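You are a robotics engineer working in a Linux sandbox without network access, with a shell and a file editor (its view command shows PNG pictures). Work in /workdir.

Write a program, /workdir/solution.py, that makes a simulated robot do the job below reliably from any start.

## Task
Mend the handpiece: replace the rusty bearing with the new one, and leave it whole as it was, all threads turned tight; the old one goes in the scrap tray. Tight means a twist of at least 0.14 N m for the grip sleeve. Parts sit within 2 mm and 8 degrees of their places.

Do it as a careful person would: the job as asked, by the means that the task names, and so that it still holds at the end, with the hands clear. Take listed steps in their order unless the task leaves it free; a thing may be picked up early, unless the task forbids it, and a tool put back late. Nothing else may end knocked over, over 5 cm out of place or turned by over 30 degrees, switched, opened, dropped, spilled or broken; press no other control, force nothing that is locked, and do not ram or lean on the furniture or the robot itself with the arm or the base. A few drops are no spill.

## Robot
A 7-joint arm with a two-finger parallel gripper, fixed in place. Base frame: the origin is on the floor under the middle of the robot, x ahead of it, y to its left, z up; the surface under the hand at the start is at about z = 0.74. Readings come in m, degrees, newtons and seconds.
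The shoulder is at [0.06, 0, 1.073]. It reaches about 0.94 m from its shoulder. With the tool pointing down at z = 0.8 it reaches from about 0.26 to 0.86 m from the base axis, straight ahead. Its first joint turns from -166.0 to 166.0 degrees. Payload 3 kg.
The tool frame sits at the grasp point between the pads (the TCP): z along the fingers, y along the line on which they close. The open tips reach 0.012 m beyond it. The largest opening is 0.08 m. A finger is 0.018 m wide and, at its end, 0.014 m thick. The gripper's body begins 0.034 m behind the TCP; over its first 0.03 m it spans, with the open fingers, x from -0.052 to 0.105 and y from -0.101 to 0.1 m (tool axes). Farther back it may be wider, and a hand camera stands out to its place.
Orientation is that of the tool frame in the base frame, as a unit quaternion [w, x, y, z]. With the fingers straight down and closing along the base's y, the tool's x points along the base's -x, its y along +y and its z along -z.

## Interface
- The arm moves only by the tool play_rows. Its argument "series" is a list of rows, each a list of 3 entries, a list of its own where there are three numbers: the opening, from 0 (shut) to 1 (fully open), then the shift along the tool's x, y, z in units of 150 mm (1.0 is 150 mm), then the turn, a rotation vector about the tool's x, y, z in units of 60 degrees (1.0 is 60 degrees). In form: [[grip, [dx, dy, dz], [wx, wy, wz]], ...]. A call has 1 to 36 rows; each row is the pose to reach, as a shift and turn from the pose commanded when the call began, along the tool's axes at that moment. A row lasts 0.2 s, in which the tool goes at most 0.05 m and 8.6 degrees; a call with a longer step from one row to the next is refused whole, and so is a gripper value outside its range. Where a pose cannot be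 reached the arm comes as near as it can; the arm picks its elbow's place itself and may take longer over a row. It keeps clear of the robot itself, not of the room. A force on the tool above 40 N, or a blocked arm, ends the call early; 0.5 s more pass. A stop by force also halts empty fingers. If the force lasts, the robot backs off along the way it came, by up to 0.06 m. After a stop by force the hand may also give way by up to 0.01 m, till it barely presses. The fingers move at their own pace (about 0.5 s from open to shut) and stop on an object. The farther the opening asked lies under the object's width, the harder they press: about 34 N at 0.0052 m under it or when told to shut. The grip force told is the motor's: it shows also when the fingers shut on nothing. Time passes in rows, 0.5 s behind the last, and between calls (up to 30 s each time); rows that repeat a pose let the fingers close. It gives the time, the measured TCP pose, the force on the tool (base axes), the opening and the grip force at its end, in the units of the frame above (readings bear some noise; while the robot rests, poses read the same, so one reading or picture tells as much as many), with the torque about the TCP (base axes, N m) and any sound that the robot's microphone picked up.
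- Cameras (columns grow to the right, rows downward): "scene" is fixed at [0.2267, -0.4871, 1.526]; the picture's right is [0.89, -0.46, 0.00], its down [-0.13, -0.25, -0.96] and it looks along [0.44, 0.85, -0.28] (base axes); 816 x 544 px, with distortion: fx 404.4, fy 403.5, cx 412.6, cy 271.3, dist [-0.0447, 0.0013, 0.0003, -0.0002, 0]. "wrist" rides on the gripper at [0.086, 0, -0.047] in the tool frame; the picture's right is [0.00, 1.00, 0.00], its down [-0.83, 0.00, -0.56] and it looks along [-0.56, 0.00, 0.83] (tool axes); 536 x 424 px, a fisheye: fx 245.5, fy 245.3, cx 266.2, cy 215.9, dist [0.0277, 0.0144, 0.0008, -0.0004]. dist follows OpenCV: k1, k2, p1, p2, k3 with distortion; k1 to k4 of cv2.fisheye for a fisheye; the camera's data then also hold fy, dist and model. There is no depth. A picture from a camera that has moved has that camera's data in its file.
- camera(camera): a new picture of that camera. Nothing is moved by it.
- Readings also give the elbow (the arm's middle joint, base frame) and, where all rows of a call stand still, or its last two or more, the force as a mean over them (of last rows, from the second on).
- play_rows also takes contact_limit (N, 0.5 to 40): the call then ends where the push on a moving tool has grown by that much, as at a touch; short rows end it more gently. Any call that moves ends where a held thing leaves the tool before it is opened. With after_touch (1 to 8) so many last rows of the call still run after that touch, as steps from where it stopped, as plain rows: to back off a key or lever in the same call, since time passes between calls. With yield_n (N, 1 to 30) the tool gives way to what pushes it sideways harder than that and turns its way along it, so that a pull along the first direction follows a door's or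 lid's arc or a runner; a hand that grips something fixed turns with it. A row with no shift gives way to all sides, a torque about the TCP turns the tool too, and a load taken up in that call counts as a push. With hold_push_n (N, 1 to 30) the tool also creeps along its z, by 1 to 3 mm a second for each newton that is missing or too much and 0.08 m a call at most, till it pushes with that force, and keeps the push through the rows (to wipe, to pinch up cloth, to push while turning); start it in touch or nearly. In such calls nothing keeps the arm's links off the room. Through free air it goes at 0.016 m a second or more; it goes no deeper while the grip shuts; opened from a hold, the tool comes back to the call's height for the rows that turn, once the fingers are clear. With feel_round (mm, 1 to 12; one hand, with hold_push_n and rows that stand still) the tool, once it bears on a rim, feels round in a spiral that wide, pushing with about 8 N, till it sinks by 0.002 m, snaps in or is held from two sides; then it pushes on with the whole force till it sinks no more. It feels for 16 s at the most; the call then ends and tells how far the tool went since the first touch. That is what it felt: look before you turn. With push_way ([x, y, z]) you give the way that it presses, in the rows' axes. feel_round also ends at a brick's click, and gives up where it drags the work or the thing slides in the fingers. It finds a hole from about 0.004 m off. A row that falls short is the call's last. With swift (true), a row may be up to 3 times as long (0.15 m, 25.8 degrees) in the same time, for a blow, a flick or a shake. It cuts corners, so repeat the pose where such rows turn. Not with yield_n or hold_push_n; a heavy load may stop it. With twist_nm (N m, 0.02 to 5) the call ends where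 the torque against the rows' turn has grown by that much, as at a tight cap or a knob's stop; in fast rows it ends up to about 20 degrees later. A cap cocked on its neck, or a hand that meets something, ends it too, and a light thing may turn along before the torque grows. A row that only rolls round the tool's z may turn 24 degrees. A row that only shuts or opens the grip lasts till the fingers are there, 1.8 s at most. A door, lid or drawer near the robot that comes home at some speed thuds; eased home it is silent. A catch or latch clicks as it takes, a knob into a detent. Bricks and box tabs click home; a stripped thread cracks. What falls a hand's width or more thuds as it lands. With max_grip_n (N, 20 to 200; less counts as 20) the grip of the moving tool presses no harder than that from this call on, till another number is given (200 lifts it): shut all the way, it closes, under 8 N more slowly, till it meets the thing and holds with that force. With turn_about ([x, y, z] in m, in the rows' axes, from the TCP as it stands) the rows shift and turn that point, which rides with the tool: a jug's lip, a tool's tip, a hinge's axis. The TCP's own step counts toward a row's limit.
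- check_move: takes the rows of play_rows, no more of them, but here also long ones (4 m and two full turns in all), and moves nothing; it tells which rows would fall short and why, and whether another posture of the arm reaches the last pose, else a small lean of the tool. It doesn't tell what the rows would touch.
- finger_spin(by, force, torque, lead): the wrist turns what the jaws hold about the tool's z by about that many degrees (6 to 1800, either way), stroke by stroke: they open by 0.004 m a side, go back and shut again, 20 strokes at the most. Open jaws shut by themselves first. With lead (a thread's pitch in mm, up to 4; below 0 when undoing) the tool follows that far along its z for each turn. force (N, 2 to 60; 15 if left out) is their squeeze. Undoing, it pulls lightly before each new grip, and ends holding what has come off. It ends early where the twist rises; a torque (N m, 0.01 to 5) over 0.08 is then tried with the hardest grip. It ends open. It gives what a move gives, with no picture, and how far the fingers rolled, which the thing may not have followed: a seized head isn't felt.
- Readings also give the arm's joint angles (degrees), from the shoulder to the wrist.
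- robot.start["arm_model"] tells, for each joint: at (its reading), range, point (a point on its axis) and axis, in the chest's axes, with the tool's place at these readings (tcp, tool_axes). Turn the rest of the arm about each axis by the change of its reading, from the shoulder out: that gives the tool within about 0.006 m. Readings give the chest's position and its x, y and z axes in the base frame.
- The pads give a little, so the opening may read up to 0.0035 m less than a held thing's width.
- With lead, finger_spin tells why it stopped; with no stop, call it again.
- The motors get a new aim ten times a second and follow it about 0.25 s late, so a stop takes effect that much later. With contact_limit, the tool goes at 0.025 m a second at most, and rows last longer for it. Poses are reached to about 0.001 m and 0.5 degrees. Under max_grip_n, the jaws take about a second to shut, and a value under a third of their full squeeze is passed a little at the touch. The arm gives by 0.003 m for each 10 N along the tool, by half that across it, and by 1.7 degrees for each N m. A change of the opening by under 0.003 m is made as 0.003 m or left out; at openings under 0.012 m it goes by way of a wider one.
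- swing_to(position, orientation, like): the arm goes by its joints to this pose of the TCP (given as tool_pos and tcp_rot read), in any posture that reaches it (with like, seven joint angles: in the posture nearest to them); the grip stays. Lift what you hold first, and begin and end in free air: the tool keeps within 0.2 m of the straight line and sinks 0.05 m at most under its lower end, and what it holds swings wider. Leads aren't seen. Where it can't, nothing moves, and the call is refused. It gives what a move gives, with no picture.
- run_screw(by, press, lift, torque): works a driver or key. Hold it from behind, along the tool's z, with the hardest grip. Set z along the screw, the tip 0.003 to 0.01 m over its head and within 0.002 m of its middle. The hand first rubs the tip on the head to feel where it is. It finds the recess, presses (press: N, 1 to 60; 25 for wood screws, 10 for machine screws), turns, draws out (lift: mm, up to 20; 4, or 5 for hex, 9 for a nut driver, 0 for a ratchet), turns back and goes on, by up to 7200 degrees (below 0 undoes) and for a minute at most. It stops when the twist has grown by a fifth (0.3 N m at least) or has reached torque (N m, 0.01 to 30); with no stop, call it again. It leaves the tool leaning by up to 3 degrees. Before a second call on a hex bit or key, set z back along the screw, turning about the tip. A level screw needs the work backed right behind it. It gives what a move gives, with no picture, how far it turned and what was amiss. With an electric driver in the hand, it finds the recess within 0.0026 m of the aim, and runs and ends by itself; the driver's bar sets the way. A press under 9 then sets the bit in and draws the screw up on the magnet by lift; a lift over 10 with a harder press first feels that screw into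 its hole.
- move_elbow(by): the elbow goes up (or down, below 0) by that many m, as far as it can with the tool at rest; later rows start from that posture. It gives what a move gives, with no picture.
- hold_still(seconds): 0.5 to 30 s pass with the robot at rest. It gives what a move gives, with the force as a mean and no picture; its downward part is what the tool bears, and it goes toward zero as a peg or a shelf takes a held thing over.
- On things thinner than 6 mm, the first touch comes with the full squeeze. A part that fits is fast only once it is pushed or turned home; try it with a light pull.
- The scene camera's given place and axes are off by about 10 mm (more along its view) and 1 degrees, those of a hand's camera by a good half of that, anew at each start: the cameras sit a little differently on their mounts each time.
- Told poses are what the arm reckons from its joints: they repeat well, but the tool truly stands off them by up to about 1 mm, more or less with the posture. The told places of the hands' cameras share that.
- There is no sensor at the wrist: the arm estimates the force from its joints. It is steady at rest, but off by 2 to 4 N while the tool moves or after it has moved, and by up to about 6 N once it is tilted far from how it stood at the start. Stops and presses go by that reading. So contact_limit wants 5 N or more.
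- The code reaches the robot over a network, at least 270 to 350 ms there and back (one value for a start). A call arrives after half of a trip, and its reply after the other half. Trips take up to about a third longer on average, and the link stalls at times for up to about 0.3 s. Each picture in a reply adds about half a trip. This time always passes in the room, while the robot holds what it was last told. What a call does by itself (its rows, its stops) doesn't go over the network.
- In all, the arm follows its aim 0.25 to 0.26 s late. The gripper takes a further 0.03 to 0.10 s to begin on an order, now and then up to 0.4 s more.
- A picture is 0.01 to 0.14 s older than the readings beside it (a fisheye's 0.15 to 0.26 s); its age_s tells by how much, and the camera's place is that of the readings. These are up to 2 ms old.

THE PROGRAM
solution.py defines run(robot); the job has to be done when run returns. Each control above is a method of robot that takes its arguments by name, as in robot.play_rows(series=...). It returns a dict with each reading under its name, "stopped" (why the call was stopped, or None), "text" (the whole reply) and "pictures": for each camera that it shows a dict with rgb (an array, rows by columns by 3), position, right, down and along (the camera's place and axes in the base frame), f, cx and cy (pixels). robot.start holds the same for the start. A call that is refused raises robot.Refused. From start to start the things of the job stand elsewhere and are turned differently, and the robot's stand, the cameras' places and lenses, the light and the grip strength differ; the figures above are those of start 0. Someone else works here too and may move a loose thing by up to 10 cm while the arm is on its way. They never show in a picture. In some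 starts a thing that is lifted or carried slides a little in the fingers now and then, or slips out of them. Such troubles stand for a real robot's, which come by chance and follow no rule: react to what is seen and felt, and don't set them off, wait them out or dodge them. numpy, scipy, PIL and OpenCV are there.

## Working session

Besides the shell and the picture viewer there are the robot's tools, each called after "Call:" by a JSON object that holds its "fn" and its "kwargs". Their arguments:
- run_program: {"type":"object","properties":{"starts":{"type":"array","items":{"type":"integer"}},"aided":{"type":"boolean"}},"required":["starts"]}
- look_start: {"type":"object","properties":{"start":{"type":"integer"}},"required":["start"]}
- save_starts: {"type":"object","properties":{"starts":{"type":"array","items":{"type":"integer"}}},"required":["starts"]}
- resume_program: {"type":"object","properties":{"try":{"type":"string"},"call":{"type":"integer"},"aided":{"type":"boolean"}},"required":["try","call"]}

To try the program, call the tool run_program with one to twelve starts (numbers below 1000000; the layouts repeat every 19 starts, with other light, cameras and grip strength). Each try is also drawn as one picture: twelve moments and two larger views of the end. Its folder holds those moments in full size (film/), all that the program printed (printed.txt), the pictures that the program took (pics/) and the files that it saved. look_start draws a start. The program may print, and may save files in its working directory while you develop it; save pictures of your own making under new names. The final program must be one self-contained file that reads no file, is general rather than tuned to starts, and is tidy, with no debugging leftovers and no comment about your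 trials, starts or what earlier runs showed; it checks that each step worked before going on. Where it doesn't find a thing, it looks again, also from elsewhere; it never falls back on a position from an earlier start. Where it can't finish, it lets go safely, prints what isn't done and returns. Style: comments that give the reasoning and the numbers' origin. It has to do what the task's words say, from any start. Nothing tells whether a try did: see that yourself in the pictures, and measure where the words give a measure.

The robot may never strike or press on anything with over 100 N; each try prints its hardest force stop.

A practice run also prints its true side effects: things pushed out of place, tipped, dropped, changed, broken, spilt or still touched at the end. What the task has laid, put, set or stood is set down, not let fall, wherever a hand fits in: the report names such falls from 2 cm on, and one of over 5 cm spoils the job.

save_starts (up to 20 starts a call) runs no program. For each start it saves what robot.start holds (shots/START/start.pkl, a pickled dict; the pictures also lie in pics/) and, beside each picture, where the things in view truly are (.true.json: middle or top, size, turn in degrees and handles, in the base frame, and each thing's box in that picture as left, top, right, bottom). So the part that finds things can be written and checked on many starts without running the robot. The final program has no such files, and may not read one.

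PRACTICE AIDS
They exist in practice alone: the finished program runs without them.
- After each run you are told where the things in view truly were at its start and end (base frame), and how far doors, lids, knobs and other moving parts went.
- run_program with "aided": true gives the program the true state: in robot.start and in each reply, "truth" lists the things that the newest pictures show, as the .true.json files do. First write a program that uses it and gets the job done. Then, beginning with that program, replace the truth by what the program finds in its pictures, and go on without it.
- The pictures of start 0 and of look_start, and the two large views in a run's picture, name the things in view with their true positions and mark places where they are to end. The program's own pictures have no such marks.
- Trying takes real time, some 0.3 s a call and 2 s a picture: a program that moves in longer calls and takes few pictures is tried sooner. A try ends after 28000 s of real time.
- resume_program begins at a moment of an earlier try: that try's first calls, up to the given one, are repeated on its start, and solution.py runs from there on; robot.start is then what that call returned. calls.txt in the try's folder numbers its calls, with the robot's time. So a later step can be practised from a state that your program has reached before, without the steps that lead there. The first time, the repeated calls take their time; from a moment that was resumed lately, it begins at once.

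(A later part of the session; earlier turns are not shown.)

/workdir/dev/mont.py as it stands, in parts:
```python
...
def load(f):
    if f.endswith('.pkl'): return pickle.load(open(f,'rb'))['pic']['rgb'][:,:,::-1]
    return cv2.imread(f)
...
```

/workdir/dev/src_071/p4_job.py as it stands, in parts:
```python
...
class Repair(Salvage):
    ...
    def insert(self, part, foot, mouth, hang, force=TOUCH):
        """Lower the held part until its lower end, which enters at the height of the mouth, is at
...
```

Call:
{"fn": "run_program", "kwargs": {"starts": [82,83,84,85,86,87,88,89,90,91,92,93]}}

```text
start 82: the program ran to its end; ended at 429 s after 152 calls; force stops 0; side effects: none; picture: runs/071_start82/film.png
truly, at the start (base frame, m): new bearing middle [0.648, 0.501, 0.765], turned -44.0 degrees; grip sleeve middle [0.501, 0.571, 0.853], turned -45.0 degrees; rubber polisher middle [0.501, 0.571, 0.892], turned -45.0 degrees; scrap tray top [0.406, 0.474, 0.744], turned -129.0 degrees; scrap tray middle [0.406, 0.474, 0.751], turned -129.0 degrees
truly, at the end (base frame, m): grip sleeve middle [0.501, 0.571, 0.853], turned 137.0 degrees; rubber polisher middle [0.501, 0.571, 0.892], turned -45.0 degrees; rusty bearing middle [0.406, 0.476, 0.747], turned -136.0 degrees; scrap tray top [0.406, 0.474, 0.744], turned -129.0 degrees; scrap tray middle [0.406, 0.474, 0.751], turned -129.0 degrees; parts board middle [0.388, 0.685, 0.754], turned -45.0 degrees; bearing holder middle [0.666, 0.484, 0.753], turned -44.0 degrees; leaflet middle [0.767, 0.755, 0.873], turned -57.0 degrees
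The handpiece is mended.

start 83: the program ran to its end; ended at 410 s after 151 calls; force stops 0; side effects: none; picture: runs/071_start83/film.png
truly, at the start (base frame, m): new bearing middle [0.51, -0.037, 0.765], turned -62.0 degrees; grip sleeve middle [0.608, 0.0, 0.853], turned -90.0 degrees; rubber polisher middle [0.608, 0.0, 0.892], turned -90.0 degrees; scrap tray top [0.635, -0.171, 0.744], turned -87.0 degrees
truly, at the end (base frame, m): grip sleeve middle [0.608, 0.0, 0.853], turned 89.0 degrees; rubber polisher middle [0.608, 0.0, 0.892], turned -90.0 degrees; rusty bearing middle [0.634, -0.17, 0.747], turned -90.0 degrees; scrap tray top [0.635, -0.171, 0.744], turned -87.0 degrees; bearing holder middle [0.521, -0.059, 0.753], turned -62.0 degrees; parts board middle [0.608, 0.16, 0.754], turned -90.0 degrees; leaflet middle [0.857, -0.085, 0.873], turned -87.0 degrees; scrap tray middle [0.635, -0.171, 0.751], turned -87.0 degrees
The handpiece is mended.

start 84: the program ran to its end; ended at 425 s after 151 calls; force stops 0; side effects: none; picture: runs/071_start84/film.png
truly, at the start (base frame, m): new bearing middle [0.537, 0.455, 0.765], turned -53.0 degrees; grip sleeve middle [0.43, 0.571, 0.853], turned -45.0 degrees; rubber polisher middle [0.43, 0.571, 0.892], turned -45.0 degrees; scrap tray top [0.597, 0.523, 0.744], turned -45.0 degrees
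truly, at the end (base frame, m): grip sleeve middle [0.43, 0.571, 0.853], turned 135.0 degrees; rubber polisher middle [0.43, 0.571, 0.892], turned -45.0 degrees; rusty bearing middle [0.597, 0.522, 0.747], turned -45.0 degrees; scrap tray top [0.597, 0.523, 0.744], turned -45.0 degrees; parts board middle [0.317, 0.684, 0.754], turned -45.0 degrees; scrap tray middle [0.597, 0.523, 0.751], turned -45.0 degrees; bearing holder middle [0.553, 0.435, 0.753], turned -53.0 degrees; leaflet middle [0.626, 0.804, 0.873], turned -59.0 degrees
The handpiece is mended.

start 85: the program ran to its end; ended at 418 s after 151 calls; force stops 0; side effects: none; picture: runs/071_start85/film.png
truly, at the start (base frame, m): new bearing middle [0.559, 0.43, 0.765], turned -68.0 degrees; grip sleeve middle [0.465, 0.536, 0.853], turned -45.0 degrees; rubber polisher middle [0.465, 0.536, 0.892], turned -45.0 degrees; scrap tray top [0.66, 0.462, 0.744], turned -45.0 degrees
truly, at the end (base frame, m): grip sleeve middle [0.465, 0.536, 0.853], turned 141.0 degrees; rubber polisher middle [0.466, 0.536, 0.892], turned -45.0 degrees; rusty bearing middle [0.659, 0.463, 0.747], turned -45.0 degrees; scrap tray top [0.66, 0.462, 0.744], turned -45.0 degrees; parts board middle [0.352, 0.649, 0.754], turned -45.0 degrees; bearing holder middle [0.568, 0.408, 0.753], turned -68.0 degrees; scrap tray middle [0.66, 0.462, 0.751], turned -45.0 degrees; leaflet middle [0.647, 0.777, 0.873], turned -60.0 degrees
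The handpiece is mended.

start 86: the program ran to its end; ended at 424 s after 151 calls; force stops 0; side effects: none; picture: runs/071_start86/film.png
truly, at the start (base frame, m): new bearing middle [0.534, 0.521, 0.765], turned -39.0 degrees; grip sleeve middle [0.465, 0.607, 0.853], turned -45.0 degrees; rubber polisher middle [0.465, 0.607, 0.892], turned -45.0 degrees; scrap tray top [0.642, 0.556, 0.744], turned -40.0 degrees
truly, at the end (base frame, m): grip sleeve middle [0.465, 0.607, 0.853], turned 143.0 degrees; rubber polisher middle [0.465, 0.607, 0.892], turned -45.0 degrees; rusty bearing middle [0.638, 0.553, 0.747], turned -25.0 degrees; scrap tray top [0.642, 0.556, 0.744], turned -40.0 degrees; bearing holder middle [0.552, 0.506, 0.753], turned -39.0 degrees; parts board middle [0.352, 0.72, 0.754], turned -45.0 degrees; scrap tray middle [0.642, 0.556, 0.751], turned -40.0 degrees; leaflet middle [0.69, 0.793, 0.873], turned -33.0 degrees
The handpiece is mended.

start 87: the program ran to its end; ended at 435 s after 152 calls; force stops 0; side effects: none; picture: runs/071_start87/film.png
truly, at the start (base frame, m): grip sleeve middle [0.465, 0.607, 0.853], turned -45.0 degrees; rubber polisher middle [0.465, 0.607, 0.892], turned -45.0 degrees; scrap tray top [0.38, 0.452, 0.744], turned -48.0 degrees
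truly, at the end (base frame, m): grip sleeve middle [0.465, 0.607, 0.853], turned 137.0 degrees; rubber polisher middle [0.465, 0.607, 0.892], turned -45.0 degrees; rusty bearing middle [0.381, 0.451, 0.747], turned -42.0 degrees; scrap tray top [0.38, 0.452, 0.744], turned -48.0 degrees; parts board middle [0.352, 0.719, 0.754], turned -45.0 degrees; scrap tray middle [0.38, 0.452, 0.751], turned -48.0 degrees; bearing holder middle [0.657, 0.528, 0.753], turned -8.0 degrees; leaflet middle [0.711, 0.767, 0.873], turned -40.0 degrees
The handpiece is mended.

start 88: the program ran to its end; ended at 597 s after 205 calls; force stops 0; side effects: none; picture: runs/071_start88/film.png
truly, at the start (base frame, m): new bearing middle [0.499, 0.486, 0.765], turned -67.0 degrees; grip sleeve middle [0.43, 0.571, 0.853], turned -45.0 degrees; rubber polisher middle [0.43, 0.571, 0.892], turned -45.0 degrees; scrap tray top [0.65, 0.488, 0.744], turned -53.0 degrees
truly, at the end (base frame, m): grip sleeve middle [0.43, 0.571, 0.853], turned -121.0 degrees; rubber polisher middle [0.43, 0.571, 0.892], turned -45.0 degrees; rusty bearing middle [0.647, 0.487, 0.747], turned -55.0 degrees; scrap tray top [0.65, 0.488, 0.744], turned -53.0 degrees; bearing holder middle [0.509, 0.464, 0.753], turned -67.0 degrees; parts board middle [0.317, 0.685, 0.754], turned -44.0 degrees; leaflet middle [0.612, 0.788, 0.873], turned -43.0 degrees; scrap tray middle [0.65, 0.488, 0.751], turned -53.0 degrees
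grip sleeve: the grip sleeve slipped out of the fingers
The handpiece is mended.

start 89: the program ran to its end; ended at 423 s after 152 calls; force stops 0; side effects: none; picture: runs/071_start89/film.png
truly, at the start (base frame, m): new bearing middle [0.562, -0.079, 0.765], turned -74.0 degrees; grip sleeve middle [0.608, 0.0, 0.853], turned -90.0 degrees; rubber polisher middle [0.608, 0.0, 0.892], turned -90.0 degrees; scrap tray top [0.705, -0.028, 0.744], turned -105.0 degrees
truly, at the end (base frame, m): grip sleeve middle [0.608, 0.0, 0.853], turned 98.0 degrees; rubber polisher middle [0.608, 0.0, 0.892], turned -90.0 degrees; rusty bearing middle [0.706, -0.029, 0.747], turned 70.0 degrees; scrap tray top [0.705, -0.028, 0.744], turned -105.0 degrees; scrap tray middle [0.705, -0.028, 0.751], turned -105.0 degrees; bearing holder middle [0.569, -0.102, 0.753], turned -74.0 degrees; parts board middle [0.608, 0.16, 0.754], turned -90.0 degrees; leaflet middle [0.926, -0.051, 0.873], turned -94.0 degrees
The handpiece is mended.

start 90: the program ran to its end; ended at 411 s after 151 calls; force stops 0; side effects: none; picture: runs/071_start90/film.png
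truly, at the start (base frame, m): new bearing middle [0.569, 0.406, 0.765], turned -68.0 degrees; grip sleeve middle [0.501, 0.501, 0.853], turned -45.0 degrees; rubber polisher middle [0.501, 0.501, 0.892], turned -45.0 degrees; scrap tray top [0.695, 0.426, 0.744], turned -45.0 degrees
truly, at the end (base frame, m): grip sleeve middle [0.501, 0.501, 0.853], turned 140.0 degrees; rubber polisher middle [0.501, 0.501, 0.892], turned -45.0 degrees; rusty bearing middle [0.695, 0.426, 0.747], turned -45.0 degrees; scrap tray top [0.695, 0.426, 0.744], turned -45.0 degrees; bearing holder middle [0.578, 0.384, 0.753], turned -68.0 degrees; parts board middle [0.388, 0.613, 0.754], turned -45.0 degrees; leaflet middle [0.717, 0.633, 0.873], turned -44.0 degrees; scrap tray middle [0.695, 0.426, 0.751], turned -45.0 degrees
The handpiece is mended.

start 91: the program ran to its end; ended at 406 s after 151 calls; force stops 0; side effects: none; picture: runs/071_start91/film.png
truly, at the start (base frame, m): new bearing middle [0.452, 0.451, 0.765], turned -30.0 degrees; grip sleeve middle [0.465, 0.536, 0.853], turned -45.0 degrees; rubber polisher middle [0.465, 0.536, 0.892], turned -45.0 degrees; scrap tray top [0.589, 0.556, 0.744], turned -57.0 degrees
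truly, at the end (base frame, m): grip sleeve middle [0.465, 0.536, 0.854], turned 137.0 degrees; rubber polisher middle [0.465, 0.536, 0.892], turned -45.0 degrees; rusty bearing middle [0.589, 0.555, 0.747], turned -45.0 degrees; scrap tray top [0.589, 0.556, 0.744], turned -57.0 degrees; bearing holder middle [0.473, 0.44, 0.753], turned -30.0 degrees; scrap tray middle [0.589, 0.556, 0.751], turned -57.0 degrees; parts board middle [0.353, 0.649, 0.754], turned -45.0 degrees; leaflet middle [0.749, 0.723, 0.873], turned -39.0 degrees
The handpiece is mended.

start 92: the program ran to its end; ended at 471 s after 169 calls; force stops 0; side effects: none; picture: runs/071_start92/film.png
truly, at the start (base frame, m): grip sleeve middle [0.501, 0.571, 0.853], turned -45.0 degrees; rubber polisher middle [0.501, 0.571, 0.892], turned -45.0 degrees; scrap tray top [0.631, 0.532, 0.744], turned -55.0 degrees
truly, at the end (base frame, m): grip sleeve middle [0.501, 0.571, 0.853], turned 118.0 degrees; rubber polisher middle [0.501, 0.571, 0.892], turned -45.0 degrees; rusty bearing middle [0.631, 0.532, 0.747], turned -65.0 degrees; scrap tray top [0.631, 0.532, 0.744], turned -55.0 degrees; bearing holder middle [0.549, 0.46, 0.753], turned -38.0 degrees; scrap tray middle [0.631, 0.532, 0.751], turned -55.0 degrees; parts board middle [0.388, 0.685, 0.754], turned -44.0 degrees; leaflet middle [0.663, 0.802, 0.873], turned -42.0 degrees
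grip sleeve: the grip sleeve slipped out of the fingers
The handpiece is mended.

start 93: the program ran to its end; ended at 421 s after 152 calls; force stops 0; side effects: none; picture: runs/071_start93/film.png
truly, at the start (base frame, m): new bearing middle [0.457, 0.591, 0.765], turned -40.0 degrees; grip sleeve middle [0.395, 0.536, 0.853], turned -45.0 degrees; rubber polisher middle [0.395, 0.536, 0.892], turned -45.0 degrees; scrap tray top [0.602, 0.443, 0.744], turned -63.0 degrees
truly, at the end (base frame, m): grip sleeve middle [0.395, 0.536, 0.854], turned 138.0 degrees; rubber polisher middle [0.395, 0.536, 0.892], turned -45.0 degrees; rusty bearing middle [0.602, 0.442, 0.747], turned -65.0 degrees; scrap tray top [0.602, 0.443, 0.744], turned -63.0 degrees; bearing holder middle [0.476, 0.575, 0.753], turned -40.0 degrees; parts board middle [0.282, 0.649, 0.754], turned -45.0 degrees; scrap tray middle [0.602, 0.443, 0.751], turned -63.0 degrees; leaflet middle [0.645, 0.747, 0.873], turned -37.0 degrees
The handpiece is mended.
```

View /workdir/runs/071_start88/film.png

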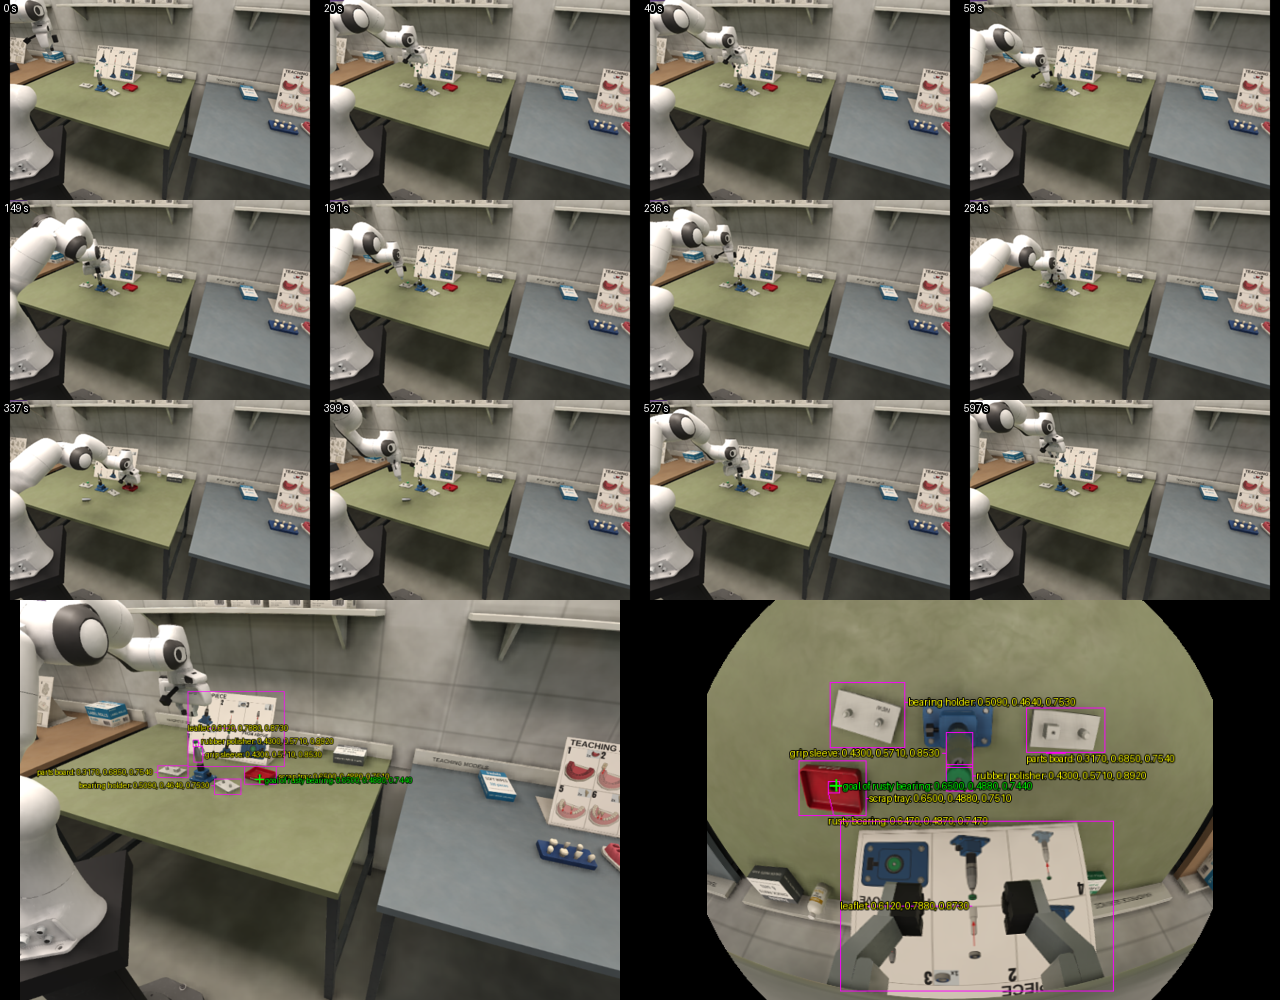

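View /workdir/runs/071_start92/film.png

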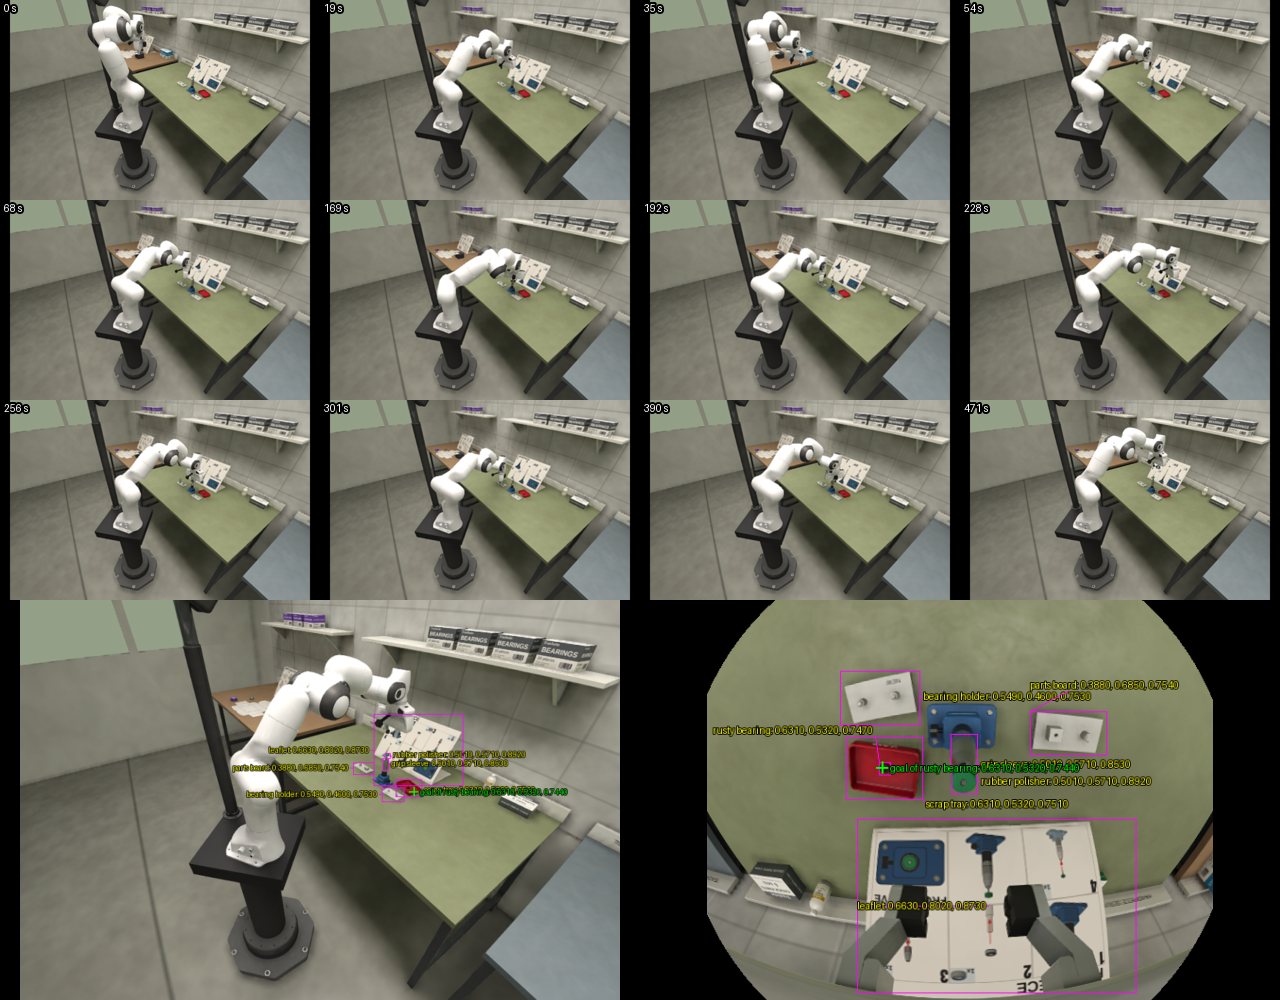

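```bash
cd /workdir && ls runs/071_start88 runs/071_start88/pics | head -80; sed -n 1,400p runs/071_start92/calls.txt | cut -c1-200 | sed -n 95,175p
```

```text
runs/071_start88:
calls.txt
film
film.png
pics
printed.txt
solution.py

runs/071_start88/pics:
000_scene.json
000_scene.png
000_wrist.json
000_wrist.png
002_wrist.json
002_wrist.png
005_wrist.json
005_wrist.png
007_wrist.json
007_wrist.png
010_wrist.json
010_wrist.png
012_wrist.json
012_wrist.png
015_wrist.json
015_wrist.png
019_wrist.json
019_wrist.png
022_wrist.json
022_wrist.png
025_wrist.json
025_wrist.png
032_wrist.json
032_wrist.png
035_wrist.json
035_wrist.png
037_wrist.json
037_wrist.png
045_wrist.json
045_wrist.png
049_wrist.json
049_wrist.png
061_wrist.json
061_wrist.png
066_wrist.json
066_wrist.png
068_wrist.json
068_wrist.png
071_wrist.json
071_wrist.png
074_wrist.json
074_wrist.png
076_wrist.json
076_wrist.png
079_wrist.json
079_wrist.png
081_wrist.json
081_wrist.png
083_wrist.json
083_wrist.png
085_wrist.json
085_wrist.png
089_wrist.json
089_wrist.png
091_wrist.json
091_wrist.png
095_wrist.json
095_wrist.png
100_wrist.json
100_wrist.png
104_wrist.json
104_wrist.png
125_wrist.json
125_wrist.png
133_wrist.json
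133_wrist.png
135_wrist.json
135_wrist.png
144_wrist.json
144_wrist.png
146_wrist.json
95 260.4 s play_rows
96 260.8 s camera
97 264.4 s play_rows
98 264.8 s camera
99 266.9 s play_rows
100 267.3 s camera
101 270.6 s play_rows
102 272.0 s play_rows
103 274.1 s play_rows
104 274.5 s camera
105 276.6 s play_rows
106 278.0 s play_rows
107 280.2 s play_rows
108 282.4 s play_rows
109 282.7 s camera
110 285.8 s play_rows
111 286.2 s camera
112 288.3 s play_rows
113 288.7 s camera
114 292.1 s play_rows
115 293.3 s play_rows
116 293.7 s camera
117 295.9 s play_rows
118 296.3 s camera
119 299.5 s play_rows
120 301.0 s play_rows
121 303.1 s play_rows
122 303.5 s camera
123 305.7 s play_rows
124 307.9 s play_rows
125 310.4 s play_rows
126 310.8 s camera
127 312.4 s play_rows
128 316.9 s play_rows
129 318.5 s play_rows
130 320.5 s play_rows
131 321.8 s play_rows
132 322.2 s camera
133 323.7 s play_rows
134 325.4 s play_rows
135 327.6 s play_rows
136 389.9 s finger_spin
137 391.1 s play_rows
138 424.8 s finger_spin
139 425.1 s camera
140 427.4 s play_rows
141 428.9 s play_rows
142 430.2 s play_rows
143 431.4 s play_rows
144 434.4 s play_rows
145 437.0 s play_rows
146 437.3 s camera
147 439.4 s play_rows
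148 439.7 s camera
149 442.8 s play_rows
150 444.3 s play_rows
151 446.1 s play_rows
152 446.5 s camera
153 448.7 s play_rows
154 450.8 s play_rows
155 451.2 s camera
156 453.8 s play_rows
157 454.1 s camera
158 455.8 s play_rows
159 457.8 s play_rows
160 459.7 s play_rows
161 461.0 s play_rows
162 462.5 s play_rows
163 464.1 s play_rows
164 465.3 s play_rows
165 465.7 s camera
166 467.3 s play_rows
167 467.6 s camera
168 469.1 s play_rows
169 470.7 s play_rows
```

```bash
cd /workdir && cat runs/071_start88/pics/002_wrist.json | head -c 900; echo; cat > dev/verify.py <<'E'
# montage per try: new bearing on the spindle, sleeve rim after running down, last picture
import sys,glob,json,re,cv2,numpy as np
sys.path.insert(0,'/workdir/dev')
def proj(j,p):
    ax=np.array([j['right'],j['down'],j['along']]); q=(np.array(p)-j['position'])@ax.T
    r=np.hypot(q[0],q[1]); a=np.arctan2(r,q[2]); b=a*np.polyval([*j['dist'][::-1],1],a*a)
    return q[:2]*b/r*[j['f'],j['fy']]+[j['cx'],j['cy']], np.linalg.norm(q)
def crop(f,p,h=44):
    j=json.load(open(f[:-4]+'.json')); im=cv2.imread(f); (u,v),d=proj(j,p)
    return cv2.getRectSubPix(im,(2*h,2*h),(float(u),float(v))),d
homes=json.loads(sys.argv[2]); tiles=[]
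for s,h in homes.items():
    d=f'/workdir/runs/{sys.argv[1]}_start{s}'; calls=[l.split() for l in open(d+'/calls.txt') if l[0].isdigit()]
    spin=[int(c[0]) for c in calls if c[-1]=='finger_spin']; pics=sorted(glob.glob(d+'/pics/*_wrist.png'))
    num=lambda f:int(f.split('/')[-1][:3])
    rim=[f for f in pics if num(f)>spin[-1]][0]
    best=None
    for f in pics:
        if not spin[0]<num(f)<spin[-1]: continue
        j=json.load(open(f[:-4]+'.json')); pos=np.array(j['position']); al=np.array(j['along'])
        if abs(np.hypot(*(pos[:2]-h))-0.086)>0.004 or abs(pos[2]-0.987)>0.01: continue
        c,_=crop(f,[*h,0.864],14); c=c.astype(float); sc=((c[...,0]>1.5*c[...,2])&(c[...,0]>70)).mean()
        if best is None or num(f)>0 and sc>0.01 and sc>=best[0]*0.6 or sc>best[0]: best=(sc,f)
    t=np.hstack([cv2.resize(crop(f,[*h,z])[0],None,fx=2,fy=2,interpolation=cv2.INTER_CUBIC) for f,z in((best[1],0.864),(rim,0.83))])
    cv2.putText(t,s,(3,14),0,0.5,(0,255,255),1); tiles.append(t)
while len(tiles)%4: tiles.append(0*tiles[0])
cv2.imwrite('/tmp/m.png',np.vstack([np.hstack(tiles[i:i+4]) for i in range(0,len(tiles),4)]))
E
python3 dev/verify.py 071 '{"82":[0.501,0.571],"83":[0.608,0],"84":[0.43,0.571],"85":[0.465,0.536],"86":[0.465,0.607],"87":[0.465,0.607],"88":[0.43,0.571],"89":[0.608,0],"90":[0.501,0.501],"91":[0.465,0.536],"92":[0.501,0.571],"93":[0.395,0.536]}'
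```

```text
{"position": [0.3542, 0.4831, 1.0875], "right": [-0.7644, 0.6448, 0.0033], "down": [0.5347, 0.6311, 0.5619], "along": [0.3603, 0.4313, -0.8272], "f": 245.5, "cx": 266.2, "cy": 215.9, "fy": 245.3, "dist": [0.0277, 0.0144, 0.0008, -0.0004], "model": "fisheye", "age_s": 0.223}
```

View /tmp/m.png

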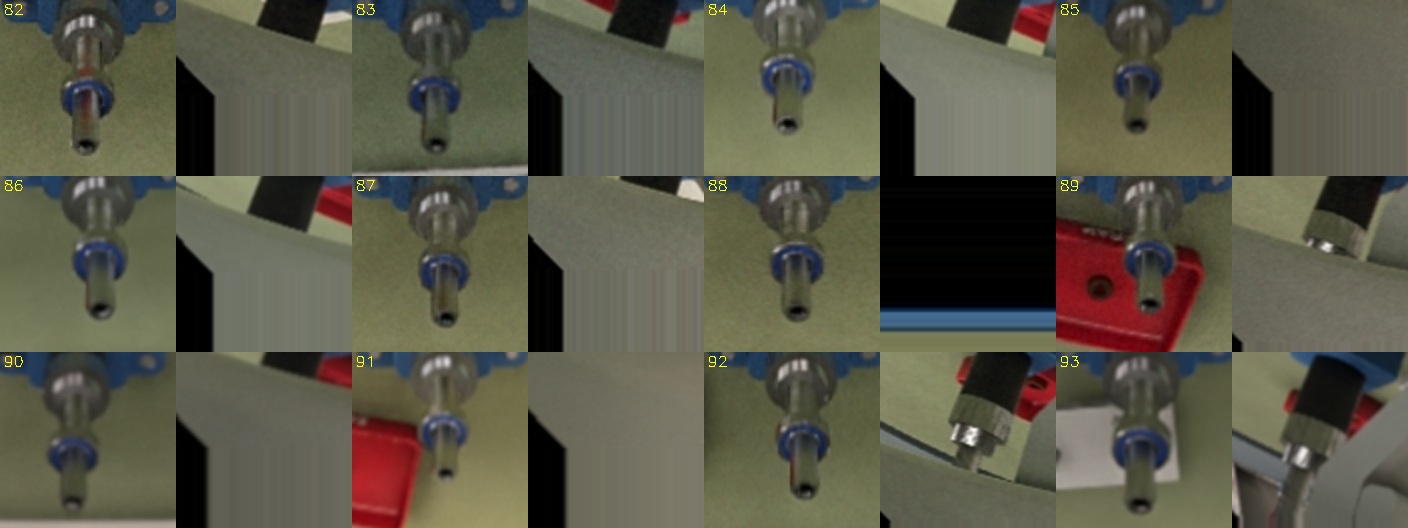

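```bash
cd /workdir && python3 - <<'E'
s=open('dev/verify.py').read()
s=s.replace("rim=[f for f in pics if num(f)>spin[-1]][0]","P=lambda f:np.array(json.load(open(f[:-4]+'.json'))['position'])\n    rim=[f for f in pics if abs(P(f)[2]-0.904)<0.008 and abs(np.hypot(*(P(f)[:2]-h))-0.086)<0.004][-1]")
s=s.replace("if not spin[0]<num(f)<spin[-1]: continue","if not spin[0]<num(f)<num(rim): continue")
s=s.replace("cv2.resize(crop(f,[*h,z])[0],None,fx=2,fy=2","cv2.resize(crop(f,[*h,z])[0],None,fx=2,fy=2")
open('dev/verify.py','w').write(s)
E
python3 dev/verify.py 071 '{"82":[0.501,0.571],"83":[0.608,0],"84":[0.43,0.571],"85":[0.465,0.536],"86":[0.465,0.607],"87":[0.465,0.607],"88":[0.43,0.571],"89":[0.608,0],"90":[0.501,0.501],"91":[0.465,0.536],"92":[0.501,0.571],"93":[0.395,0.536]}'
```

```text
(no output)
```

View /tmp/m.png

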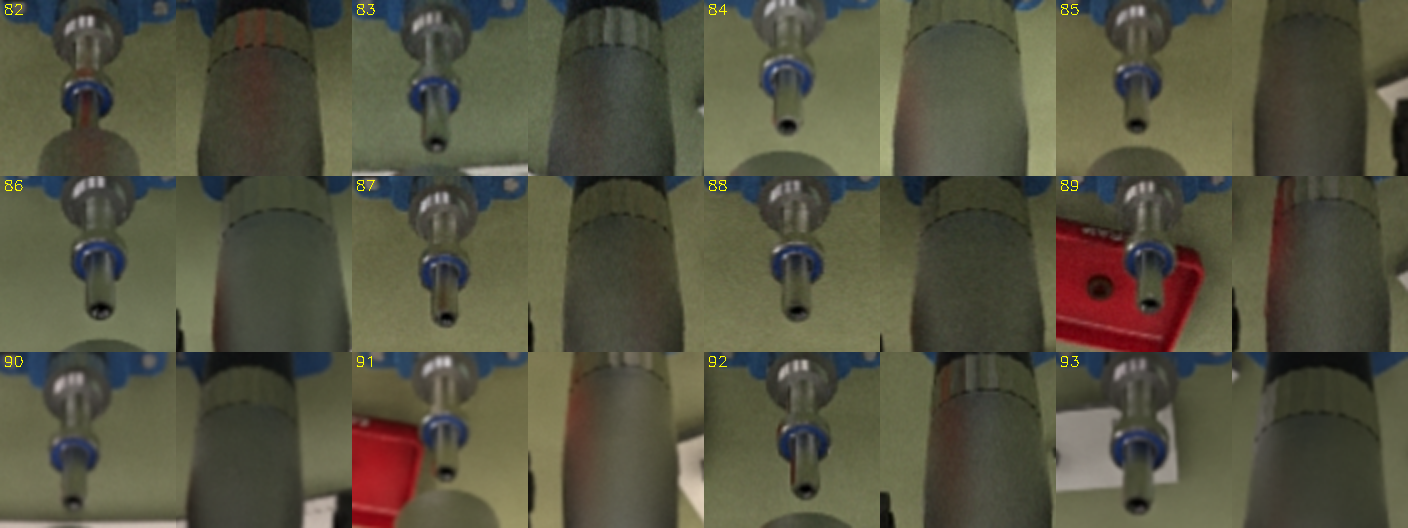

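Call:
{"fn": "run_program", "kwargs": {"starts": [94,95,96,97,98,99,100,101,102,319,320,321]}}

```text
start 94: the program ran to its end; ended at 446 s after 160 calls; force stops 0; side effects: none; picture: runs/072_start94/film.png
truly, at the start (base frame, m): new bearing middle [0.464, 0.506, 0.765], turned -17.0 degrees; grip sleeve middle [0.43, 0.642, 0.853], turned -45.0 degrees; rubber polisher middle [0.43, 0.642, 0.892], turned -45.0 degrees; scrap tray top [0.542, 0.63, 0.744], turned -81.0 degrees; bearing holder middle [0.487, 0.499, 0.753], turned -17.0 degrees
truly, at the end (base frame, m): grip sleeve middle [0.43, 0.642, 0.853], turned 1.0 degrees; rubber polisher middle [0.43, 0.642, 0.892], turned -45.0 degrees; rusty bearing middle [0.547, 0.632, 0.747], turned 95.0 degrees; scrap tray top [0.542, 0.63, 0.744], turned -81.0 degrees; scrap tray middle [0.542, 0.63, 0.751], turned -81.0 degrees; bearing holder middle [0.487, 0.499, 0.753], turned -17.0 degrees; parts board middle [0.317, 0.755, 0.754], turned -45.0 degrees; leaflet middle [0.686, 0.813, 0.873], turned -34.0 degrees
The handpiece is mended.

start 95: the program ran to its end; ended at 418 s after 151 calls; force stops 0; side effects: none; picture: runs/072_start95/film.png
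truly, at the start (base frame, m): new bearing middle [0.417, 0.454, 0.765], turned -42.0 degrees; grip sleeve middle [0.359, 0.571, 0.853], turned -45.0 degrees; rubber polisher middle [0.359, 0.571, 0.892], turned -45.0 degrees; scrap tray top [0.52, 0.527, 0.744], turned -49.0 degrees; bearing holder middle [0.435, 0.438, 0.753], turned -42.0 degrees
truly, at the end (base frame, m): grip sleeve middle [0.359, 0.571, 0.853], turned 136.0 degrees; rubber polisher middle [0.359, 0.572, 0.892], turned -45.0 degrees; rusty bearing middle [0.519, 0.526, 0.747], turned -45.0 degrees; scrap tray top [0.52, 0.527, 0.744], turned -49.0 degrees; leaflet middle [0.539, 0.733, 0.873], turned -45.0 degrees; bearing holder middle [0.435, 0.438, 0.753], turned -42.0 degrees; parts board middle [0.246, 0.684, 0.754], turned -45.0 degrees; scrap tray middle [0.52, 0.527, 0.751], turned -49.0 degrees
The handpiece is mended.

start 96: the program ran to its end; ended at 436 s after 151 calls; force stops 0; side effects: none; picture: runs/072_start96/film.png
truly, at the start (base frame, m): new bearing middle [0.541, 0.376, 0.765], turned -38.0 degrees; grip sleeve middle [0.43, 0.501, 0.853], turned -45.0 degrees; rubber polisher middle [0.43, 0.501, 0.892], turned -45.0 degrees; scrap tray top [0.634, 0.432, 0.744], turned -43.0 degrees
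truly, at the end (base frame, m): grip sleeve middle [0.43, 0.501, 0.853], turned 135.0 degrees; rubber polisher middle [0.43, 0.501, 0.892], turned -45.0 degrees; rusty bearing middle [0.635, 0.43, 0.747], turned -45.0 degrees; scrap tray top [0.634, 0.432, 0.744], turned -43.0 degrees; parts board middle [0.317, 0.614, 0.754], turned -45.0 degrees; leaflet middle [0.602, 0.688, 0.873], turned -44.0 degrees; bearing holder middle [0.56, 0.362, 0.753], turned -38.0 degrees; scrap tray middle [0.634, 0.432, 0.751], turned -43.0 degrees
The handpiece is mended.

start 97: the program ran to its end; ended at 420 s after 153 calls; force stops 0; side effects: none; picture: runs/072_start97/film.png
truly, at the start (base frame, m): new bearing middle [0.76, -0.108, 0.765], turned -85.0 degrees; grip sleeve middle [0.808, 0.05, 0.853], turned -90.0 degrees; rubber polisher middle [0.808, 0.05, 0.892], turned -90.0 degrees; scrap tray top [0.91, -0.041, 0.744], turned -94.0 degrees
truly, at the end (base frame, m): grip sleeve middle [0.808, 0.05, 0.853], turned 83.0 degrees; rubber polisher middle [0.808, 0.05, 0.892], turned -90.0 degrees; rusty bearing middle [0.902, -0.042, 0.747], turned 57.0 degrees; scrap tray top [0.91, -0.041, 0.744], turned -94.0 degrees; scrap tray middle [0.91, -0.041, 0.751], turned -94.0 degrees; parts board middle [0.808, 0.21, 0.754], turned -90.0 degrees; bearing holder middle [0.762, -0.131, 0.753], turned -85.0 degrees; leaflet middle [1.114, -0.007, 0.873], turned -83.0 degrees
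The handpiece is mended.

start 98: the program ran to its end; ended at 421 s after 151 calls; force stops 0; side effects: none; picture: runs/072_start98/film.png
truly, at the start (base frame, m): grip sleeve middle [0.395, 0.607, 0.853], turned -45.0 degrees; rubber polisher middle [0.395, 0.607, 0.892], turned -45.0 degrees; scrap tray top [0.591, 0.547, 0.744], turned -55.0 degrees
truly, at the end (base frame, m): grip sleeve middle [0.395, 0.607, 0.853], turned 138.0 degrees; rubber polisher middle [0.394, 0.607, 0.892], turned -45.0 degrees; rusty bearing middle [0.592, 0.548, 0.747], turned -5.0 degrees; scrap tray top [0.591, 0.547, 0.744], turned -55.0 degrees; leaflet middle [0.437, 0.81, 0.873], turned -41.0 degrees; parts board middle [0.282, 0.72, 0.754], turned -45.0 degrees; bearing holder middle [0.491, 0.446, 0.753], turned -19.0 degrees; scrap tray middle [0.591, 0.547, 0.751], turned -55.0 degrees
The handpiece is mended.

start 99: the program ran to its end; ended at 429 s after 158 calls; force stops 0; side effects: none; picture: runs/072_start99/film.png
truly, at the start (base frame, m): new bearing middle [0.485, 0.548, 0.765], turned -40.0 degrees; grip sleeve middle [0.395, 0.677, 0.853], turned -45.0 degrees; rubber polisher middle [0.395, 0.677, 0.892], turned -45.0 degrees; scrap tray top [0.543, 0.665, 0.744], turned 32.0 degrees; bearing holder middle [0.504, 0.532, 0.753], turned -40.0 degrees
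truly, at the end (base frame, m): grip sleeve middle [0.395, 0.677, 0.854], turned 6.0 degrees; rubber polisher middle [0.395, 0.678, 0.892], turned -45.0 degrees; rusty bearing middle [0.539, 0.658, 0.747], turned -50.0 degrees; scrap tray top [0.543, 0.665, 0.744], turned 32.0 degrees; scrap tray middle [0.543, 0.665, 0.751], turned 32.0 degrees; parts board middle [0.281, 0.791, 0.754], turned -45.0 degrees; bearing holder middle [0.504, 0.532, 0.753], turned -40.0 degrees; leaflet middle [0.655, 0.866, 0.873], turned -43.0 degrees
The handpiece is mended.

start 100: the program ran to its end; ended at 426 s after 151 calls; force stops 0; side effects: none; picture: runs/072_start100/film.png
truly, at the start (base frame, m): new bearing middle [0.513, 0.483, 0.765], turned -31.0 degrees; grip sleeve middle [0.359, 0.571, 0.853], turned -45.0 degrees; rubber polisher middle [0.359, 0.571, 0.892], turned -45.0 degrees; scrap tray top [0.381, 0.4, 0.744], turned -146.0 degrees
truly, at the end (base frame, m): grip sleeve middle [0.359, 0.571, 0.853], turned 142.0 degrees; rubber polisher middle [0.359, 0.571, 0.892], turned -45.0 degrees; rusty bearing middle [0.381, 0.401, 0.747], turned 35.0 degrees; scrap tray top [0.381, 0.4, 0.744], turned -146.0 degrees; leaflet middle [0.409, 0.786, 0.873], turned -48.0 degrees; parts board middle [0.246, 0.684, 0.754], turned -45.0 degrees; scrap tray middle [0.381, 0.4, 0.751], turned -146.0 degrees; bearing holder middle [0.534, 0.471, 0.753], turned -31.0 degrees
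The handpiece is mended.

start 101: the program ran to its end; ended at 419 s after 151 calls; force stops 0; side effects: none; picture: runs/072_start101/film.png
truly, at the start (base frame, m): new bearing middle [0.648, 0.501, 0.765], turned -44.0 degrees; grip sleeve middle [0.501, 0.571, 0.853], turned -45.0 degrees; rubber polisher middle [0.501, 0.571, 0.892], turned -45.0 degrees; scrap tray top [0.406, 0.474, 0.744], turned -129.0 degrees
truly, at the end (base frame, m): grip sleeve middle [0.501, 0.571, 0.853], turned 140.0 degrees; rubber polisher middle [0.501, 0.571, 0.892], turned -45.0 degrees; rusty bearing middle [0.404, 0.473, 0.747], turned -136.0 degrees; scrap tray top [0.406, 0.474, 0.744], turned -129.0 degrees; scrap tray middle [0.406, 0.474, 0.751], turned -129.0 degrees; parts board middle [0.388, 0.684, 0.754], turned -45.0 degrees; bearing holder middle [0.666, 0.484, 0.753], turned -44.0 degrees; leaflet middle [0.767, 0.755, 0.873], turned -57.0 degrees
The handpiece is mended.

start 102: the program ran to its end; ended at 441 s after 156 calls; force stops 0; side effects: none; picture: runs/072_start102/film.png
truly, at the start (base frame, m): new bearing middle [0.51, -0.038, 0.765], turned -62.0 degrees; grip sleeve middle [0.608, 0.0, 0.853], turned -90.0 degrees; rubber polisher middle [0.608, 0.0, 0.892], turned -90.0 degrees; scrap tray top [0.635, -0.171, 0.744], turned -87.0 degrees
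truly, at the end (base frame, m): grip sleeve middle [0.608, 0.0, 0.853], turned 95.0 degrees; rubber polisher middle [0.608, 0.0, 0.892], turned -90.0 degrees; rusty bearing middle [0.636, -0.17, 0.747], turned -90.0 degrees; scrap tray top [0.635, -0.171, 0.744], turned -87.0 degrees; bearing holder middle [0.521, -0.059, 0.753], turned -62.0 degrees; parts board middle [0.608, 0.161, 0.754], turned -90.0 degrees; leaflet middle [0.857, -0.086, 0.873], turned -87.0 degrees; scrap tray middle [0.635, -0.171, 0.751], turned -87.0 degrees
The handpiece is mended.

start 319: the program ran to its end; ended at 417 s after 151 calls; force stops 0; side effects: none; picture: runs/072_start319/film.png
truly, at the start (base frame, m): new bearing middle [0.452, 0.451, 0.765], turned -30.0 degrees; grip sleeve middle [0.465, 0.536, 0.853], turned -45.0 degrees; rubber polisher middle [0.465, 0.536, 0.892], turned -45.0 degrees; scrap tray top [0.589, 0.556, 0.744], turned -57.0 degrees
truly, at the end (base frame, m): grip sleeve middle [0.465, 0.536, 0.853], turned 144.0 degrees; rubber polisher middle [0.465, 0.536, 0.892], turned -45.0 degrees; rusty bearing middle [0.589, 0.555, 0.747], turned -45.0 degrees; scrap tray top [0.589, 0.556, 0.744], turned -57.0 degrees; bearing holder middle [0.473, 0.44, 0.753], turned -30.0 degrees; scrap tray middle [0.589, 0.556, 0.751], turned -57.0 degrees; parts board middle [0.352, 0.649, 0.754], turned -45.0 degrees; leaflet middle [0.749, 0.723, 0.873], turned -39.0 degrees
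The handpiece is mended.

start 320: the program ran to its end; ended at 461 s after 155 calls; force stops 0; side effects: none; picture: runs/072_start320/film.png
truly, at the start (base frame, m): new bearing middle [0.53, 0.475, 0.765], turned -38.0 degrees; grip sleeve middle [0.501, 0.571, 0.853], turned -45.0 degrees; rubber polisher middle [0.501, 0.571, 0.892], turned -45.0 degrees; scrap tray top [0.631, 0.532, 0.744], turned -55.0 degrees
truly, at the end (base frame, m): grip sleeve middle [0.501, 0.571, 0.853], turned 135.0 degrees; rubber polisher middle [0.501, 0.571, 0.892], turned -45.0 degrees; rusty bearing middle [0.629, 0.533, 0.747], turned -65.0 degrees; scrap tray top [0.631, 0.532, 0.744], turned -55.0 degrees; bearing holder middle [0.549, 0.46, 0.753], turned -38.0 degrees; scrap tray middle [0.631, 0.532, 0.751], turned -55.0 degrees; parts board middle [0.388, 0.684, 0.754], turned -45.0 degrees; leaflet middle [0.663, 0.802, 0.873], turned -42.0 degrees
The handpiece is mended.

start 321: the program ran to its end; ended at 583 s after 218 calls; force stops 0; side effects: none; picture: runs/072_start321/film.png
truly, at the start (base frame, m): new bearing middle [0.457, 0.591, 0.765], turned -40.0 degrees; grip sleeve middle [0.395, 0.536, 0.853], turned -45.0 degrees; rubber polisher middle [0.395, 0.536, 0.892], turned -45.0 degrees; scrap tray top [0.602, 0.443, 0.744], turned -63.0 degrees
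truly, at the end (base frame, m): grip sleeve middle [0.395, 0.536, 0.853], turned 136.0 degrees; rubber polisher middle [0.395, 0.536, 0.892], turned -45.0 degrees; rusty bearing middle [0.601, 0.443, 0.747], turned -65.0 degrees; scrap tray top [0.602, 0.443, 0.744], turned -63.0 degrees; bearing holder middle [0.476, 0.576, 0.753], turned -40.0 degrees; parts board middle [0.282, 0.649, 0.754], turned -45.0 degrees; scrap tray middle [0.602, 0.443, 0.751], turned -63.0 degrees; leaflet middle [0.645, 0.747, 0.873], turned -37.0 degrees
new bearing: the new bearing slipped out of the fingers
The handpiece is mended.
```

```bash
cd /workdir && python3 dev/verify.py 072 '{"94":[0.43,0.642],"95":[0.359,0.571],"96":[0.43,0.501],"97":[0.808,0.05],"98":[0.395,0.607],"99":[0.395,0.677],"100":[0.359,0.571],"101":[0.501,0.571],"102":[0.608,0],"319":[0.465,0.536],"320":[0.501,0.571],"321":[0.395,0.536]}'; grep -n -i "start\b\|starts\|trial\|earlier\|tried\|run showed" solution.py | grep "#\|\"\"\""
```

```text
68:    """A step did not come off; it may be tried again after a fresh look."""
198:        self.earlier = None     # a view from the same place, to compare with
244:        """How much the points differ from the earlier view, or else from bare bench."""
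685:        """Go back to the posture of the start by the joints, high over the card."""
791:# Where a blocked part is tried next, in mm ahead and to the left. The fittings' chamfers catch
1329:    """The steps of the job. Each is checked, and tried again from what is then seen."""
1484:        the foot. Where it is blocked, it is tried again a little aside."""
```

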